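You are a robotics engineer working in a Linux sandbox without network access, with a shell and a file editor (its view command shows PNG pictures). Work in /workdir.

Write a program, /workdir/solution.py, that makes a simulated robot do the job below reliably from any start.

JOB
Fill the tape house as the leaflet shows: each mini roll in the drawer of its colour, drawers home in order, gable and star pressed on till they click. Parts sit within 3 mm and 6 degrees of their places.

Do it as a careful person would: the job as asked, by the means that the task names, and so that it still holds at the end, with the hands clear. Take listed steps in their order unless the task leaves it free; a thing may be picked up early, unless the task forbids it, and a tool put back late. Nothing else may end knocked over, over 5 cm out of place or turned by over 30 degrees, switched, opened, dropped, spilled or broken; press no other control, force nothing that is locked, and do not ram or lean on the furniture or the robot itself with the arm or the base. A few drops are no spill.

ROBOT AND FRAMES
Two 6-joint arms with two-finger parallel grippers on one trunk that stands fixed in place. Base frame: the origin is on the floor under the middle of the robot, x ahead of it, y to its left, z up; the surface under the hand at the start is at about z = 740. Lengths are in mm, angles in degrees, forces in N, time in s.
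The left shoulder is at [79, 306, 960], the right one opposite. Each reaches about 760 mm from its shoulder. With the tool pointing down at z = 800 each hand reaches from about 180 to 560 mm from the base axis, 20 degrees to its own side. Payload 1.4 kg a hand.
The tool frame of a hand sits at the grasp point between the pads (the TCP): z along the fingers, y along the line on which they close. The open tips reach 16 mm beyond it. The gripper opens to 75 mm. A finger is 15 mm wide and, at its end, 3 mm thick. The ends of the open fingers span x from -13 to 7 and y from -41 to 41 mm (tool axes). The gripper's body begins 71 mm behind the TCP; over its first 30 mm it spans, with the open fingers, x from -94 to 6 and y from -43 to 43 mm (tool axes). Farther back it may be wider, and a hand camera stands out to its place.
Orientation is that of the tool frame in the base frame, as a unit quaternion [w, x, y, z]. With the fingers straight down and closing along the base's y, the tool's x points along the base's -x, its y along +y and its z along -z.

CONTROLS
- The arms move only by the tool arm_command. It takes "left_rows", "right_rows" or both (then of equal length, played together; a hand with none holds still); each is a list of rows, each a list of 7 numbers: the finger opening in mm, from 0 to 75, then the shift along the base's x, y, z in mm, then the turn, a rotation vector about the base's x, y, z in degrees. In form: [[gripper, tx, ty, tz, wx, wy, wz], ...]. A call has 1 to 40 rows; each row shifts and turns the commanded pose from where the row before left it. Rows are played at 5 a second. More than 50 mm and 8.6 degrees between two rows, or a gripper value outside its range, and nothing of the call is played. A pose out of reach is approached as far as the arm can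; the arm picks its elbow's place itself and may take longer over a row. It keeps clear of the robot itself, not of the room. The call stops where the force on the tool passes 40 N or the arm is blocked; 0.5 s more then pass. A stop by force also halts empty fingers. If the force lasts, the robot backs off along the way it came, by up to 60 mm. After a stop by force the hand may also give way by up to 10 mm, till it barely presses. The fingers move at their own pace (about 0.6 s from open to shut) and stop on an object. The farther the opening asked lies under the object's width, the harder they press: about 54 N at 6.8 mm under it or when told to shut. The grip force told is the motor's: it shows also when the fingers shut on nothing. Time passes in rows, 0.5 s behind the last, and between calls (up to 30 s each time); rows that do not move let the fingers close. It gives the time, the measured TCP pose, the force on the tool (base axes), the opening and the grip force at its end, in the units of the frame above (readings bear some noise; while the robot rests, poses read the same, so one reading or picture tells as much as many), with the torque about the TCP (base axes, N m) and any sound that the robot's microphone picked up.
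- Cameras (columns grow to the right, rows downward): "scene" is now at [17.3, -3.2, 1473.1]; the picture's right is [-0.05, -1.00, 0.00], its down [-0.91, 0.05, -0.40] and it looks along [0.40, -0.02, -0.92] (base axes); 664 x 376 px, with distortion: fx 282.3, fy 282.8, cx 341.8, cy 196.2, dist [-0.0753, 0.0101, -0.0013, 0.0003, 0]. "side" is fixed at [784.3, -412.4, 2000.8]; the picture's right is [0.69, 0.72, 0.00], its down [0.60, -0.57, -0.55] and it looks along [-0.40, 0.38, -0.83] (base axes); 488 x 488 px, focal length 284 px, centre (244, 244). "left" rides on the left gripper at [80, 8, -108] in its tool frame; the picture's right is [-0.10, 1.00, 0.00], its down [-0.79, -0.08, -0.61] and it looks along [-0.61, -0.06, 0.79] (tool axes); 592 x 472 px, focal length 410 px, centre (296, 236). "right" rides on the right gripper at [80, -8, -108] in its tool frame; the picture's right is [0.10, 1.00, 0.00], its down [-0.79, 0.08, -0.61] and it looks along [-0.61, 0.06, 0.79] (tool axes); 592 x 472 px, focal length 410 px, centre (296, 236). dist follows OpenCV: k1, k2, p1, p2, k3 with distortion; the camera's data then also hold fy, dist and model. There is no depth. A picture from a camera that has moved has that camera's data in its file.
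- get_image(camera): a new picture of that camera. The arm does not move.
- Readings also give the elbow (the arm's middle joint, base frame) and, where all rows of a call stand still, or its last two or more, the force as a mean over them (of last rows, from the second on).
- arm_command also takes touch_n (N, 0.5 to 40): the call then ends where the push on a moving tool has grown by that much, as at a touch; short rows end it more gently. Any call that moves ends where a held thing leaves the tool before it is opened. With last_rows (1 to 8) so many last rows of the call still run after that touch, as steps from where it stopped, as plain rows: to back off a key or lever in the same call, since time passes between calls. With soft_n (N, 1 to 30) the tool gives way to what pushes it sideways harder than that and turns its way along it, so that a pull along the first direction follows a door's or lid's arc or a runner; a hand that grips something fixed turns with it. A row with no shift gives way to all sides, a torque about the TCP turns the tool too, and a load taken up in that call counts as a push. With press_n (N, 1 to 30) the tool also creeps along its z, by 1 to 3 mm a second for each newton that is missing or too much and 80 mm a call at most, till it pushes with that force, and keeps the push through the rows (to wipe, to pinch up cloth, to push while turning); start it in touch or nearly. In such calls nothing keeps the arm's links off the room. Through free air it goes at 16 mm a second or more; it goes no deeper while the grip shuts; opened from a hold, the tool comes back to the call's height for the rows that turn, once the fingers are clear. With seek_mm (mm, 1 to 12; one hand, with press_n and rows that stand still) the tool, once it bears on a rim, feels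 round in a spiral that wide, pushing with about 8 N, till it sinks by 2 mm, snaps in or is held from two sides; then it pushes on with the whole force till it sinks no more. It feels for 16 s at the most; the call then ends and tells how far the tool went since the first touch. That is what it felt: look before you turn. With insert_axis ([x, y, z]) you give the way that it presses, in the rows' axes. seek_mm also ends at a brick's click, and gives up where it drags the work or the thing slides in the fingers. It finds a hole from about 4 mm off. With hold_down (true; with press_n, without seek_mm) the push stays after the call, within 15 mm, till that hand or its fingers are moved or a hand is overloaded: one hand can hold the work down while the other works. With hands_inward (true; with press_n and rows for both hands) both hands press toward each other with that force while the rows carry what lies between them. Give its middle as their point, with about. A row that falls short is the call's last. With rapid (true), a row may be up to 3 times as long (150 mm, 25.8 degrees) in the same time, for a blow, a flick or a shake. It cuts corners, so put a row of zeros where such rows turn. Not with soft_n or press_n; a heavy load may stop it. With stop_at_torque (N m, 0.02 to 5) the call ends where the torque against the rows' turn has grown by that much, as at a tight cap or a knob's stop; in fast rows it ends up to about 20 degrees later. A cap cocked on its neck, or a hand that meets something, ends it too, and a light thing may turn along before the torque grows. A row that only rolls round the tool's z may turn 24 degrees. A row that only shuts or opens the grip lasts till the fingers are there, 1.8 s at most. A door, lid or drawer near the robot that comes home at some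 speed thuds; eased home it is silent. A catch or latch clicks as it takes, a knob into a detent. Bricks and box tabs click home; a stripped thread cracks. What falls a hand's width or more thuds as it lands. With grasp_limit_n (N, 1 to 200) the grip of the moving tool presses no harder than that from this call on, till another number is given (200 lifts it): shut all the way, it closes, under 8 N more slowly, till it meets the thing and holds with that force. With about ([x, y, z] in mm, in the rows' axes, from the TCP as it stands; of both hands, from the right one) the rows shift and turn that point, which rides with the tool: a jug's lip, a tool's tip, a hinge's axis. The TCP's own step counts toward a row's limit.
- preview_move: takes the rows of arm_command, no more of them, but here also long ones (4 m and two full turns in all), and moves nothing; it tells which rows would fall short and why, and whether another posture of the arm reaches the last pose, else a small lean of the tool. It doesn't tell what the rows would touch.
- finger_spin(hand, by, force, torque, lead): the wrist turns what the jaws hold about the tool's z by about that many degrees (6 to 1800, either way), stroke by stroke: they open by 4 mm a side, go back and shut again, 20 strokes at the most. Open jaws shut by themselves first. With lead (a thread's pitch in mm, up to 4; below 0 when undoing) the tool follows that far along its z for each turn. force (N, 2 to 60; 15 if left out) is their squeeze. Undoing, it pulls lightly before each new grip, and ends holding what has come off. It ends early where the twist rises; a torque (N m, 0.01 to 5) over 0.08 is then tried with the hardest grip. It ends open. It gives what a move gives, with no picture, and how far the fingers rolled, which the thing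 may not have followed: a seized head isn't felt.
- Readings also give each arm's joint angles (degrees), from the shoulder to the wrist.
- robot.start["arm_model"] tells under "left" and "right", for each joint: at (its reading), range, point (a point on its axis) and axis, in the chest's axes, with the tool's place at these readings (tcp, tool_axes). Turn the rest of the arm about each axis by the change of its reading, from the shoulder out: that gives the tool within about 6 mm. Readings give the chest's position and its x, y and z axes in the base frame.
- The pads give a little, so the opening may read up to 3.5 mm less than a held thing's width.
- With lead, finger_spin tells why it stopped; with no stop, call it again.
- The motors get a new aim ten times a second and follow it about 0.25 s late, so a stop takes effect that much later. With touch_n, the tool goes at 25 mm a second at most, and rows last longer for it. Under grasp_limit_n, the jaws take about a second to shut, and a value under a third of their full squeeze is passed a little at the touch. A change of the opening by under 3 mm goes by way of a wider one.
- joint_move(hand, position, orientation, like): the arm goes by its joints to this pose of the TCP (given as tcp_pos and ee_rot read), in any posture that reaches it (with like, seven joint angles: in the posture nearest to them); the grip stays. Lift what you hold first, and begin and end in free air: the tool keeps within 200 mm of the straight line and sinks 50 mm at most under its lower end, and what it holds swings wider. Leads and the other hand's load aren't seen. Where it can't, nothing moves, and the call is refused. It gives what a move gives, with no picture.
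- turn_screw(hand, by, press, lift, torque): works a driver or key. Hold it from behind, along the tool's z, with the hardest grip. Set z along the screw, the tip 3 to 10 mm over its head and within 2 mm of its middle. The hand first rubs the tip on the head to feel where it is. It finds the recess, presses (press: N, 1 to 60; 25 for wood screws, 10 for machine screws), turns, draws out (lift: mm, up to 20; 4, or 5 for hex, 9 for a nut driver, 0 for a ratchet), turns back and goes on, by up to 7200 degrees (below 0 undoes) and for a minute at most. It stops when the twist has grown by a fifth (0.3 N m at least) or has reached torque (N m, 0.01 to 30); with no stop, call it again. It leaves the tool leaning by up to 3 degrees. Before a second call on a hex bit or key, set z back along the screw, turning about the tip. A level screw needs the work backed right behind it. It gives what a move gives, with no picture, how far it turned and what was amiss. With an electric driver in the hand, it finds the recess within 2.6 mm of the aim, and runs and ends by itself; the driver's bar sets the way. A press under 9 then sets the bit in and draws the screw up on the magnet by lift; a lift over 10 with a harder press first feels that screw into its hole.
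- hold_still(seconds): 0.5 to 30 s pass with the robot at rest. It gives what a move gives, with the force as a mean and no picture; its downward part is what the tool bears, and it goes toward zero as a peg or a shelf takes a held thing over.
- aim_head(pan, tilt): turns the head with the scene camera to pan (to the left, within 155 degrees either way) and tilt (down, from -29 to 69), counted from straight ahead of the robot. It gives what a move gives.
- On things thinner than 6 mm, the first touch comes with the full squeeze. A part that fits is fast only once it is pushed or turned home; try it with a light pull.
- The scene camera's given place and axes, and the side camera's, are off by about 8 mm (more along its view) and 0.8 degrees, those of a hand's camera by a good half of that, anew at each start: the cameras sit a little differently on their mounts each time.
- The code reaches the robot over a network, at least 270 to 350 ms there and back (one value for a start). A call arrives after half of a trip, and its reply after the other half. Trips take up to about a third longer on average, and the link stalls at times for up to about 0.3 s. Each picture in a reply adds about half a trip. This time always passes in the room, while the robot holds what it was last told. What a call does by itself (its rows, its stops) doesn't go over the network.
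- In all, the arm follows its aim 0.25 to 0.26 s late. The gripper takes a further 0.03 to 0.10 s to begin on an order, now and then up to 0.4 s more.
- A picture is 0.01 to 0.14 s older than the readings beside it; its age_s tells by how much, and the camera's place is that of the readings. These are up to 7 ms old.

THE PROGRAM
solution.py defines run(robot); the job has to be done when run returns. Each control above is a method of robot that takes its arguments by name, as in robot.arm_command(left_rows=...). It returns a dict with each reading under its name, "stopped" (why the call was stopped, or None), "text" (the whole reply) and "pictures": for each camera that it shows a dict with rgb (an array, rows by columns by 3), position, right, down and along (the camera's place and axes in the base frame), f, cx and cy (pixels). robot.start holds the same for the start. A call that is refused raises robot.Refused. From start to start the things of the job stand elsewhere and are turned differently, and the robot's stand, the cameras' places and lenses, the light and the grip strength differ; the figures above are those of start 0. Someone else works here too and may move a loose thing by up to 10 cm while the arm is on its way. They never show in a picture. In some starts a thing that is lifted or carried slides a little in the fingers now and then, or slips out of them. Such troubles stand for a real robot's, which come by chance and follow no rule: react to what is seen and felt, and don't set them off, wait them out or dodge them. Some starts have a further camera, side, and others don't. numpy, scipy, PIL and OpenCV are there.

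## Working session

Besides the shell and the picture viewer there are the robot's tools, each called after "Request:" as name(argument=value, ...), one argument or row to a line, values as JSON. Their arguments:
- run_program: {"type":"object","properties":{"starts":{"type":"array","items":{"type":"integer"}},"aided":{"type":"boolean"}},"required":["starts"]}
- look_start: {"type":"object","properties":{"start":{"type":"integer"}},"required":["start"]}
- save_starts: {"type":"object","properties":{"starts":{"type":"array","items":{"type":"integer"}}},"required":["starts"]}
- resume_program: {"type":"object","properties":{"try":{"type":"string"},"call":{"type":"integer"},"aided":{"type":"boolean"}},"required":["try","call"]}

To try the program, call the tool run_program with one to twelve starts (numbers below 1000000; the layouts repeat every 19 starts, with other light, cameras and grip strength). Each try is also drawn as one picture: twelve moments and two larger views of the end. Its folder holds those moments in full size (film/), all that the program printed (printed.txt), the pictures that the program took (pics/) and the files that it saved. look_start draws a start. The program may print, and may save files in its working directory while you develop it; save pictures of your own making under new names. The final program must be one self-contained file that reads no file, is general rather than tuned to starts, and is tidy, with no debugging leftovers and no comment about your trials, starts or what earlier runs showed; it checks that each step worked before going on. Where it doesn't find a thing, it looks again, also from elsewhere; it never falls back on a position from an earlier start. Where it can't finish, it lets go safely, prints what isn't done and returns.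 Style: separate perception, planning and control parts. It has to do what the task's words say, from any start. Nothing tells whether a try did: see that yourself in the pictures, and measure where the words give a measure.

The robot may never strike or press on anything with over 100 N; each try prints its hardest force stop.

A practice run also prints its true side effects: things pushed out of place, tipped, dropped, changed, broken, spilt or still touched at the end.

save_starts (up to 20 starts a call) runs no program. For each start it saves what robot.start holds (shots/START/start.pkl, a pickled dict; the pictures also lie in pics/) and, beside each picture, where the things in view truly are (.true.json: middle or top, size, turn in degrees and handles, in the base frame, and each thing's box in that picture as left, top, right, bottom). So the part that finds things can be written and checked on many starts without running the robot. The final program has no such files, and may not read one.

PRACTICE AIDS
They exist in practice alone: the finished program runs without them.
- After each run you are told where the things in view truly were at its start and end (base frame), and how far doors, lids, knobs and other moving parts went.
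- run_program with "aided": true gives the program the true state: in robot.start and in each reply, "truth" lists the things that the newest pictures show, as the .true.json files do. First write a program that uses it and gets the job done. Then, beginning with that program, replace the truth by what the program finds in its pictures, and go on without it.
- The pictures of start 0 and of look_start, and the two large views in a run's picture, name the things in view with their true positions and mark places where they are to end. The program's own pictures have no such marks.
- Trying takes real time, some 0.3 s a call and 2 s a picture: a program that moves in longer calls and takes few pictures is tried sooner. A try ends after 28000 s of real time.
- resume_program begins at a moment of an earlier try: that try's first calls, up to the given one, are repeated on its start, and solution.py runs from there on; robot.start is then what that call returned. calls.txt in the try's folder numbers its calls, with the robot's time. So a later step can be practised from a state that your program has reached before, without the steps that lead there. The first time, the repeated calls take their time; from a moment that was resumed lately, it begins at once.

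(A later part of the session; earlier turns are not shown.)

```bash
cd /workdir/dev; cat src/00_head.py src/10_geometry.py src/20_shapes.py src/30_kinematics.py > ../solution.py; cat >> ../solution.py <<'E'

def run(robot):
    def show(tag, r):
        T = robot.get_image(camera="right")["truth"]
        print(tag, r["right_tcp_pos"], np.delete(r["right_joint angles"], 2), r["right_ft_force"],
              [(t["name"][:4], t["centre"], t["yaw"]) for t in T if "house" in t["name"] or t["centre"][0] < 420 and abs(t["centre"][1]) < 70 and "roll" in t["name"]])
    def go(d):
        show(d, robot.arm_command(right_rows=[[0, *(np.array(d) / 3).tolist(), 0, 0, 0]] * 3 + [[0] * 7] * 2))
    print(robot.start["right_ee_rot"])
    q = Rotation.from_matrix(pointing(-90.0, 40.0)[:3, :3]).as_quat()
    robot.joint_move(hand="left", position=[420, 190, 930], orientation=[q[3], *q[:3]])
    robot.arm_command(left_rows=[[75, 0, 0, -15, 0, 0, 0]] * 3)
    robot.get_image(camera="left")
    for d in ((0, 0, 0), (5, 0, 0), (5, 0, 0), (5, 0, 0), (-20, 0, 0), (0, 0, 12), (10, 0, 0), (5, 0, 0), (5, 0, 0), (5, 0, 0), (5, 0, 0), (5, 0, 0)):
        go(d)
    robot.get_image(camera="left")
E
```

```text
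(no output)
```

Request:
resume_program(
  try="023_start70",
  call=249,
  aided=true,
)

```text
start 70: the program ran to its end; ended at 480 s after 28 calls; force stops 0; side effects: house roll white is still touched; house chest is still touched; picture: runs/025_start70/film.png
truly, at the start (base frame, mm): plywood house middle [558.0, 30.0, 787.0], turned 94.0 degrees; little drawer middle [451.0, 110.0, 753.0], turned -146.0 degrees; mini roll middle [480.0, 193.0, 747.0], turned 93.0 degrees; little drawer middle [773.0, 327.0, 753.0], turned -105.0 degrees; mini roll middle [463.0, -171.0, 747.0], turned -48.0 degrees; little drawer middle [662.0, -376.0, 753.0], turned -57.0 degrees; mini roll middle [691.0, 503.0, 747.0], turned -166.0 degrees; little drawer middle [508.0, 356.0, 753.0], turned -7.0 degrees; mini roll middle [363.0, 285.0, 747.0], turned 17.0 degrees; little drawer middle [387.0, -295.0, 753.0], turned 174.0 degrees; mini roll middle [620.0, -217.0, 747.0], turned 170.0 degrees; little drawer middle [352.0, 43.0, 753.0], turned 179.0 degrees; mini roll middle [407.0, 213.0, 747.0], turned 119.0 degrees; little drawer middle [389.0, 409.0, 753.0], turned -88.0 degrees; mini roll middle [533.0, -253.0, 747.0], turned -98.0 degrees; little drawer middle [370.0, -460.0, 753.0], turned -9.0 degrees
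truly, at the end (base frame, mm): plywood house middle [477.0, 6.0, 787.0], turned -92.0 degrees; little drawer middle [456.0, 86.0, 808.0], turned -92.0 degrees; little drawer middle [347.0, 13.0, 753.0], turned -93.0 degrees; mini roll middle [376.0, 13.0, 785.0], turned -33.0 degrees; little drawer middle [662.0, -376.0, 753.0], turned -57.0 degrees; mini roll middle [691.0, 503.0, 747.0], turned -166.0 degrees; little drawer middle [369.0, 515.0, 753.0], turned -91.0 degrees; mini roll middle [363.0, 285.0, 747.0], turned 17.0 degrees; little drawer middle [387.0, -295.0, 753.0], turned 174.0 degrees; mini roll middle [620.0, -217.0, 747.0], turned 170.0 degrees; little drawer middle [313.0, 215.0, 753.0], turned -89.0 degrees; mini roll middle [407.0, 213.0, 747.0], turned 119.0 degrees; little drawer middle [389.0, 409.0, 753.0], turned -88.0 degrees; little drawer middle [370.0, -460.0, 753.0], turned -9.0 degrees; mini roll middle [387.0, -185.0, 747.0], turned -141.0 degrees; gable middle [471.0, 395.0, 786.0], turned -103.0 degrees
[-0.032, 0.016, 0.999, -0.004]
(0, 0, 0) [362.1, 5.5, 793.1] [40.4 54.5 68.5 60.  87.6 42.4] [-1.2, 2.3, 2.8] [('plyw', [476.0, 6.0, 787.0], -93.0), ('mini', [357.0, 16.0, 774.0], -32.0)]
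(5, 0, 0) [362.4, 6.1, 794.2] [40.2 54.8 67.9 60.5 86.9 42.4] [-5.2, -1.5, 2.0] [('plyw', [476.0, 6.0, 787.0], -93.0), ('mini', [357.0, 16.0, 775.0], -32.0)]
(5, 0, 0) [364.9, 5.7, 796.0] [39.8 55.8 65.7 62.4 86.5 42.3] [-5.0, -1.7, 2.8] [('plyw', [476.0, 6.0, 787.0], -93.0), ('mini', [359.0, 16.0, 777.0], -33.0)]
(5, 0, 0) [367.8, 5.0, 797.3] [39.4 56.8 63.7 64.  86.4 42.2] [-5.7, -1.4, 2.3] [('plyw', [477.0, 6.0, 787.0], -92.0), ('mini', [361.0, 15.0, 778.0], -33.0)]
(-20, 0, 0) [366.9, 7.1, 794.5] [39.9 53.6 69.8 57.9 86.8 42.4] [3.8, 3.1, 3.6] [('plyw', [477.0, 6.0, 787.0], -92.0), ('mini', [364.0, 17.0, 776.0], -33.0)]
(0, 0, 12) [360.0, 1.0, 795.6] [39.8 53.6 69.9 60.  86.8 42.7] [2.1, 2.1, -1.2] [('plyw', [477.0, 6.0, 787.0], -92.0), ('mini', [356.0, 10.0, 776.0], -33.0)]
(10, 0, 0) [367.4, 4.2, 802.0] [39.5 54.5 66.6 61.9 86.8 42.6] [-4.6, -2.7, 0.4] [('plyw', [477.0, 6.0, 787.0], -92.0), ('mini', [362.0, 15.0, 783.0], -33.0)]
(5, 0, 0) [372.2, 4.1, 802.3] [39.1 55.4 64.7 63.  86.8 42.3] [-4.3, -1.9, 0.8] [('plyw', [477.0, 6.0, 787.0], -92.0), ('mini', [367.0, 14.0, 783.0], -34.0)]
(5, 0, 0) [376.4, 3.9, 801.1] [38.8 56.5 62.9 63.8 86.9 42. ] [-4.1, -3.2, 0.4] [('plyw', [477.0, 6.0, 787.0], -92.0), ('mini', [371.0, 14.0, 782.0], -33.0)]
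(5, 0, 0) [381.1, 3.3, 801.5] [38.4 57.5 61.  64.8 86.9 41.5] [-5.3, -2.9, 0.9] [('plyw', [477.0, 6.0, 787.0], -92.0), ('mini', [376.0, 13.0, 782.0], -33.0)]
(5, 0, 0) [382.8, 3.6, 803.4] [38.3 58.8 58.3 67.  86.8 41. ] [-5.6, -3.8, 0.0] [('plyw', [477.0, 6.0, 787.0], -92.0), ('mini', [377.0, 13.0, 784.0], -33.0)]
(5, 0, 0) [383.0, 3.2, 805.1] [38.2 60.  55.8 69.2 86.5 40.5] [-7.1, -3.5, 1.9] [('plyw', [477.0, 6.0, 787.0], -92.0), ('mini', [376.0, 12.0, 785.0], -33.0)]
```

```bash
cd /workdir/dev; wc -l src/*; cat mk.sh; cat e20.py
```

```text
    14 src/00_head.py
   226 src/10_geometry.py
   117 src/20_shapes.py
   185 src/30_kinematics.py
   324 src/40_vision.py
   135 src/45_estimate.py
   313 src/50_world.py
   197 src/60_routes.py
   362 src/64_moves.py
   202 src/66_steps.py
   206 src/70_control.py
   379 src/75_skills.py
    80 src/80_survey.py
   250 src/85_job.py
  2990 total
cd /workdir; (for f in dev/src/*.py; do cat $f; echo; echo; done; for f in rec.py "$@"; do cat dev/$f; done) > solution.py; python3 -c "import solution" && rm -rf __pycache__
def main(robot):
    trace(*TRACED)
    Job(robot).run()
TRIES=4
```

```bash
cd /workdir/dev; cat src/00_head* src/10_* src/20_*
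```

```text
"""Fill the tape house: rolls into drawers, drawers home in order, then the gable and the star."""

import contextlib
import functools
import itertools
import math
from typing import NamedTuple

import cv2
import numpy as np
from scipy.spatial import ConvexHull
from scipy.spatial.transform import Rotation

cv2.setNumThreads(1)
# =============================================================================
# Geometry. Poses are 4 x 4 matrices (or stacks of them), in mm and degrees.
# =============================================================================

def pose(position=(0, 0, 0), rotation=None):
    matrix = np.eye(4)
    matrix[:3, 3] = position
    if rotation is not None:
        matrix[:3, :3] = rotation
    return matrix


def identities(shape):
    matrix = np.zeros((*shape, 4, 4))
    matrix[...] = np.eye(4)
    return matrix


def shift(x=0.0, y=0.0, z=0.0):
    matrix = identities(np.broadcast(x, y, z).shape)
    matrix[..., 0, 3], matrix[..., 1, 3], matrix[..., 2, 3] = x, y, z
    return matrix


def turn(axis, angle):
    """A turn about the axis "x", "y" or "z"."""
    i, j = {"x": (1, 2), "y": (2, 0), "z": (0, 1)}[axis]
    angle = np.radians(angle)
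    matrix = identities(angle.shape)
    matrix[..., i, i] = matrix[..., j, j] = np.cos(angle)
    matrix[..., j, i] = np.sin(angle)
    matrix[..., i, j] = -matrix[..., j, i]
    return matrix


def upright(x, y, z, yaw):
    return shift(x, y, z) @ turn("z", yaw)


def yaw_of(matrix):
    return np.degrees(np.arctan2(matrix[..., 1, 0] - matrix[..., 0, 1], matrix[..., 0, 0] + matrix[..., 1, 1]))


def lean_of(matrix):
    return np.degrees(np.arccos(matrix[..., 2, 2].clip(-1, 1)))


def levelled(matrix):
    return upright(*matrix[:3, 3], yaw_of(matrix))


def wrap(angle, period=360.0):
    return (angle + period / 2) % period - period / 2


def inverse(matrix):
    result = identities(matrix.shape[:-2])
    result[..., :3, :3] = matrix[..., :3, :3].swapaxes(-1, -2)
    result[..., :3, 3:] = -result[..., :3, :3] @ matrix[..., :3, 3:]
    return result


def carry(matrix, points):
    """Points moved by a pose, or by each pose of a stack."""
    moved = np.asarray(points, float) @ matrix[..., :3, :3].swapaxes(-1, -2)
    return moved + (matrix[:3, 3] if matrix.ndim == 2 else matrix[..., None, :3, 3])


def from_step(step):
    """The pose of a shift (three numbers) and a rotation vector (three more)."""
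    return pose(step[:3], cv2.Rodrigues(np.radians(np.asarray(step[3:], float)))[0])


def turn_vector(rotation):
    return Rotation.from_matrix(rotation).as_rotvec(degrees=True)


def to_step(matrix):
    return np.r_[matrix[:3, 3], turn_vector(matrix[:3, :3])]


def step_map(matrix):
    """Restates small steps made in the frame of a pose as steps in the frame around it."""
    rotation = matrix[:3, :3]
    result = np.zeros((6, 6))
    result[:3, :3] = result[3:, 3:] = rotation
    result[:3, 3:] = np.radians(np.cross(matrix[:3, 3], rotation.T).T)
    return result


def between(start, end, count):
    """Poses on the straight way from start to end, both included."""
    shares = np.linspace(0, 1, count + 1)[:, None]
    poses = identities([count + 1])
    swing = turn_vector(end[:3, :3] @ start[:3, :3].T)
    poses[:, :3, :3] = Rotation.from_rotvec(shares * swing, degrees=True).as_matrix() @ start[:3, :3]
    poses[:, :3, 3] = start[:3, 3] + shares * (end[:3, 3] - start[:3, 3])
    return poses


def gap(a, b):
    """Level distance between the origins of poses."""
    return np.linalg.norm(a[..., :2, 3] - b[..., :2, 3], axis=-1)


def grid(*axes):
    """One flat array for each axis; together they run through all combinations."""
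    return [values.ravel() for values in np.meshgrid(*axes, indexing="ij")]


def box(x, y, z):
    return np.array(grid(x, y, z), float).T


def prism(outline, axis, ends):
    """The corners of a convex outline drawn out along an axis (0, 1 or 2)."""
    return np.vstack([np.insert(np.array(outline, float), axis, end, axis=1) for end in ends])


def circle(radius, count, centre=(0, 0)):
    angles = np.arange(count) * 2 * np.pi / count
    return np.c_[np.cos(angles), np.sin(angles)] * radius + centre


def stroke(start, end, spacing):
    """Evenly spaced points on a straight line, with its direction."""
    start, span = np.array(start, float), np.subtract(end, start)
    length = np.linalg.norm(span)
    count = max(1, round(length / spacing))
    return start + np.outer((np.arange(count) + 0.5) / count, span), np.tile(span / length, (count, 1))


def outline_strokes(outline, axis, level, spacing):
    corners = prism(outline, axis, [level])
    return [stroke(a, b, spacing) for a, b in zip(corners, np.roll(corners, 1, axis=0))]


def ring_stroke(radius, centre, axis, level, count):
    return (prism(circle(radius, count, centre), axis, [level]),
            prism(circle(1, count)[:, ::-1] * (-1, 1), axis, [0]))


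def oblong(first, second):
    """The outline of a rectangle, given its extent along two axes."""
    return [(first[0], second[0]), (first[1], second[0]), (first[1], second[1]), (first[0], second[1])]


class Solids:
    """A union of convex solids, each given by its corners."""

    def __init__(self, corners):
        self.corners = corners
        self.hulls = [ConvexHull(c) for c in corners]
        self.faces = [h.equations[np.unique(h.equations.round(3) + 0.0, axis=0, return_index=True)[1]]
                      for h in self.hulls]
        most = max(len(f) for f in self.faces)
        self.planes = np.array([np.vstack([f] + [f[:1]] * (most - len(f))) for f in self.faces])
        every = np.vstack(corners)
        self.bounds = np.array([every.min(axis=0), every.max(axis=0)])
        self.centre = self.bounds.mean(axis=0)
        self.radius = np.linalg.norm(every - self.centre, axis=1).max()

    def heights(self, points):
        flat = self.planes.reshape(-1, 4)
        return (flat[:, :3] @ points.T + flat[:, 3:]).reshape(*self.planes.shape[:2], len(points))

    def distance(self, points):
        """A lower bound of each point's distance; below zero inside."""
        return self.heights(points).max(axis=1).min(axis=0)

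    def hides(self, points, eye, skin=0.15):
        """Whether the line of sight from each point to the eye passes through a solid."""
        start = self.heights(points) + skin
        slope = self.heights(eye[None]) + skin - start
        slope[np.abs(slope) < 1e-9] = 1e-9
        crossing = -start / slope
        enter = np.where(slope < 0, crossing, 0.0).max(axis=1).clip(0.0)
        leave = np.where(slope > 0, crossing, 1.0).min(axis=1).clip(None, 1.0)
        return (enter < leave).any(axis=0)

    def creases(self, spacing):
        """Points on the true edges of the union, with the edges' directions."""
        points, directions = [], []
        around = circle(0.25, 24) @ turn("z", 4.0)[:2, :2]
        for corners, faces in zip(self.corners, self.faces):
            on = np.abs(corners @ faces[:, :3].T + faces[:, 3]) < 0.01
            for i, j in itertools.combinations(range(len(corners)), 2):
                shared = faces[on[i] & on[j], :3]
                if len(shared) != 2 or shared[0] @ shared[1] > 0.9:
                    continue
                spots, along = stroke(corners[i], corners[j], spacing)
                ring = around @ np.array([shared[0], np.cross(along[0], shared[0])])
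                filled = self.distance((spots[:, None] + ring).reshape(-1, 3)) < 0
                filled = filled.reshape(len(spots), -1).mean(axis=1)
                keep = (np.abs(filled - 0.5) > 0.06) & (filled < 0.94)
                points.append(spots[keep])
                directions.append(along[keep])
        points, directions = np.vstack(points), np.vstack(directions)
        single = np.unique(points.round(1), axis=0, return_index=True)[1]
        return points[single], directions[single]

    def surface(self, spacing):
        """All corners, and points spread over the faces about that far apart."""
        points = []
        for corners, hull in zip(self.corners, self.hulls):
            for a, b, c in corners[hull.simplices]:
                steps = int(2 * np.linalg.norm([a - b, b - c, c - a], axis=1).max() / spacing) + 2
                u, v = grid(np.linspace(0, 1, steps), np.linspace(0, 1, steps))
                inside = u + v < 1.001
                points.append(a + np.outer(u[inside], b - a) + np.outer(v[inside], c - a))
        points = np.vstack(points)
        points = points[self.distance(points) > -0.1]
        single = np.unique((points / spacing).round(), axis=0, return_index=True)[1]
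        return np.vstack([points[single], *self.corners])


class Shape:
    """A rigid thing: solids that hide, lines that show, its bulk, and spots that bear its colour."""

    def __init__(self, solids, spacing=None, rounded=(), lines=(), bulk=None, paint=None):
        self.solids = Solids([*solids, *rounded])
        lines = [*lines, *([Solids(solids).creases(spacing)] if spacing else [])]
        self.points, self.directions = (np.vstack(part) for part in zip(*lines))
        self.bulk = Solids(bulk) if bulk else self.solids
        self.skin = self.bulk.surface(max(7.0, self.bulk.radius / 9))
        self.paint = paint
# =============================================================================
# The kit and the hand. A part's x runs from its front to its back; z = 0 is its foot.
# =============================================================================

TABLE = 740.0
TABLE_AREA = np.array([(180.0, -800.0), (900.0, 800.0)])
RIM_WIDTH = 12.0
MAX_OPENING = 75.0

# The leaflet's order: the upper row from left to right, then the lower row.
COLOURS = ("red", "white", "green", "yellow", "blue", "orange", "purple", "pink")
# Their full tints, as log(red / green) and log(green / blue).
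TINTS = np.array([(0.95, 0.10), (0.06, 0.08), (-0.44, 0.58), (0.24, 1.03),
                  (-0.27, -0.49), (0.6, 0.74), (0.34, -0.54), (0.55, -0.12)])
CUBBY_PITCH = 53.65
CUBBIES = {colour: shift(24.3, CUBBY_PITCH * (1.5 - k % 4), 53.65 if k < 4 else 22.1)
           for k, colour in enumerate(COLOURS)}
ROLL_SEAT = shift(z=4.5)
GABLE_SEAT = shift(28.0, 0.0, 93.3)
STAR_SEAT = shift(z=70.0)
GABLE_IN_HOLDER = shift(z=16.0)
STAR_IN_BLOCK = shift(z=18.0)
CORE = 10.85  # The radius of a roll's hole.
PEG = 10.0  # The length of the gable's pegs and of the star's tab.


def roll_shape():
    rings = ((17.5, 15.0, 32), (17.5, 0.7, 32), (13.2, 15.0, 16), (CORE, 15.0, 24))
    return Shape([], rounded=[prism(circle(17.5, 16), 2, (0, 15))],
                 lines=[ring_stroke(radius, (0, 0), 2, level, count) for radius, level, count in rings],
                 paint=prism(circle(17.5, 16), 2, (2.5, 7.5, 12.5)))


def drawer_shape():
    outer, inner, height = (-24, 24), (-21, 21), (0, 26)
    walls = [box((-24, -21), outer, height), box((21, 24), outer, height), box(inner, (-24, -21), height),
             box(inner, (21, 24), height), box(inner, inner, (0, 4.5))]
    knob = [prism(circle(5.4, 12, (0, 13)), 0, (-35.8, -29.3)), prism(circle(3.5, 6, (0, 13)), 0, (-29.3, -24))]
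    across = (-15, -8, 8, 15)
    return Shape(walls, 4.3, knob, [ring_stroke(5.5, (0, 13), 0, x, 12) for x in (-35.8, -29.3)],
                 bulk=[box(outer, outer, height), box((-36, -24), (-5.5, 5.5), (7.5, 18.5))],
                 paint=np.vstack([box(across, (-24, -21, 21, 24), (17, 22)), box((-24, -21, 21, 24), across, (17, 22)),
                                  box(across, across, [4.5])]))


def house_shape():
    sides = [-109.3, *(CUBBY_PITCH * k + edge for k in (-1.5, -0.5, 0.5, 1.5) for edge in (-24.8, 24.8)), 109.3]
    base, top = box((-1, 84.3), (-114.5, 114.5), (0, 22.1)), box((0, 56), (-114.7, 114.7), (81.3, 93.3))
    walls = [box((0, 48.4), sides[k:k + 2], (22.1, 81.3)) for k in range(0, 10, 2)]
    back, shelf = box((48.4, 52.4), (-109.3, 109.3), (22.1, 81.3)), box((0, 48.4), sides[1::7], (49.6, 53.65))
    holes = [ring_stroke(4.1, (28, y), 2, 93.3, 12) for y in (-60, 60)]
    band = outline_strokes(oblong((-108.9, 108.9), (2.8, 18.4)), 0, -1.0, 6.3)
    return Shape([base, top, back, shelf, *walls], 6.3, lines=holes + band,
                 bulk=[base, top, box((0, 52.4), (-109.3, 109.3), (22, 82))])


def gable_shape():
    board = prism([(-112.5, 0), (112.5, 0), (112.5, 6), (11, 70), (-11, 70), (-112.5, 6)], 0, (-8, 8))
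    marks = outline_strokes(oblong((-2.65, 2.65), (-5.25, 5.25)), 2, 70.0, 2.1)
    for face in (-8.0, 8.0):
        marks += [*outline_strokes([(-99, 3.7), (99, 3.7), (0, 66.7)], 0, face, 6.3),
                  ring_stroke(16.0, (0, 29.6), 0, face, 20)]
    pegs = [prism(circle(3.5, 6, (0, y)), 2, (-PEG, 0)) for y in (-60, 60)]
    return Shape([board], 6.3, lines=marks, bulk=[board, *pegs])


def star_shape():
    angles = np.radians(36 * np.arange(10))
    outline = np.c_[np.sin(angles), np.cos(angles)] * np.tile([[24.0], [11.4]], (5, 1)) + (0, 33)
    rays = [prism([outline[k - 1], outline[k], outline[k + 1], (0, 33)], 0, (-6, 6)) for k in range(0, 10, 2)]
    stem, tab = box((-6, 6), (-6.5, 6.5), (0, 33)), box((-2.3, 2.3), (-4.9, 4.9), (-PEG, 0))
    return Shape([*rays, stem], 2.7, bulk=[*rays, stem, tab])


def leaflet_shape():
    sheet = [(0, -210, 2.5), (0, 210, 2.5), (148.5, 210, 259.5), (148.5, -210, 259.5)]
    return Shape([np.array([*sheet, (150, -210, 0), (150, 210, 0)], float)],
                 lines=[stroke(sheet[k - 1], sheet[k], 7.0) for k in (0, 1, 2)])


def finger_shape(side):
    """One finger, with its pad in the plane y = 0. Its bulk runs straight from its tip to the gripper's far corner."""
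    profile = ((16, -4.5, 1.5), (3, -17, 3.85), (-11, -27, 6.35), (-50, -55, 22.5), (-62, -64, 23))
    sections = [box((back, 7), (0, side * thickness), [z]) for z, back, thickness in profile]
    solid = [box((1.03 * z - 21, 7), (0, side * thickness), [z]) for z, _, thickness in profile[1:]]
    pad = box((-8, 7), (0, side * 3.2), [16])
    outer = [(7, side * thickness, z) for z, _, thickness in profile]
    lines = [stroke(outer[0], outer[2], 1.5), stroke(outer[2], outer[3], 2.0),
             stroke((7, 0.4 * side, 16), (7, 1.1 * side, 16), 0.15)]
    return Shape([np.vstack(sections[:3]), np.vstack(sections[2:])], lines=lines,
                 bulk=[np.vstack([pad, *solid[:2]]), np.vstack(solid[1:])])


def joined(*parts):
    """Shapes, each with its shift, as one shape."""
    return Shape([carry(place, corners) for shape, place in parts for corners in shape.solids.corners],
                 lines=[(carry(place, shape.points), shape.directions) for shape, place in parts])


ROLL, DRAWER, HOUSE, GABLE, STAR = roll_shape(), drawer_shape(), house_shape(), gable_shape(), star_shape()
HOLDER = Shape([box((-30, 30), (-125, 125), (0, 16))], 6.3)
BLOCK = Shape([box((-25, 25), (-30, 30), (0, 18))], 3.1)
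FULL_HOLDER = joined((HOLDER, np.eye(4)), (GABLE, GABLE_IN_HOLDER))
FULL_BLOCK = joined((BLOCK, np.eye(4)), (STAR, STAR_IN_BLOCK))
STANDS = {FULL_HOLDER: (HOLDER, GABLE, GABLE_IN_HOLDER), FULL_BLOCK: (BLOCK, STAR, STAR_IN_BLOCK)}
LEAFLET = leaflet_shape()
SMALL = (ROLL, DRAWER)
NOUNS = {ROLL: "roll", DRAWER: "drawer", HOUSE: "house", GABLE: "gable", STAR: "star", HOLDER: "gable's rest",
         BLOCK: "star's block", LEAFLET: "leaflet"}
FINGERS = {side: finger_shape(side) for side in (1, -1)}
PALM = Shape([box((-70, 8), (-58, 58), (-100, -58))], 20.0)
WRIST = Shape([prism(circle(44, 8, (-44, 0)), 2, (-207, -80)), box((-15, 100), (-22, 22), (-137, -92))], 50.0)


def hand_parts(tool, opening):
    """The shapes of a gripper, each with its pose."""
    return [(PALM, tool), *((FINGERS[side], tool @ shift(y=side * opening / 2)) for side in FINGERS)]
```

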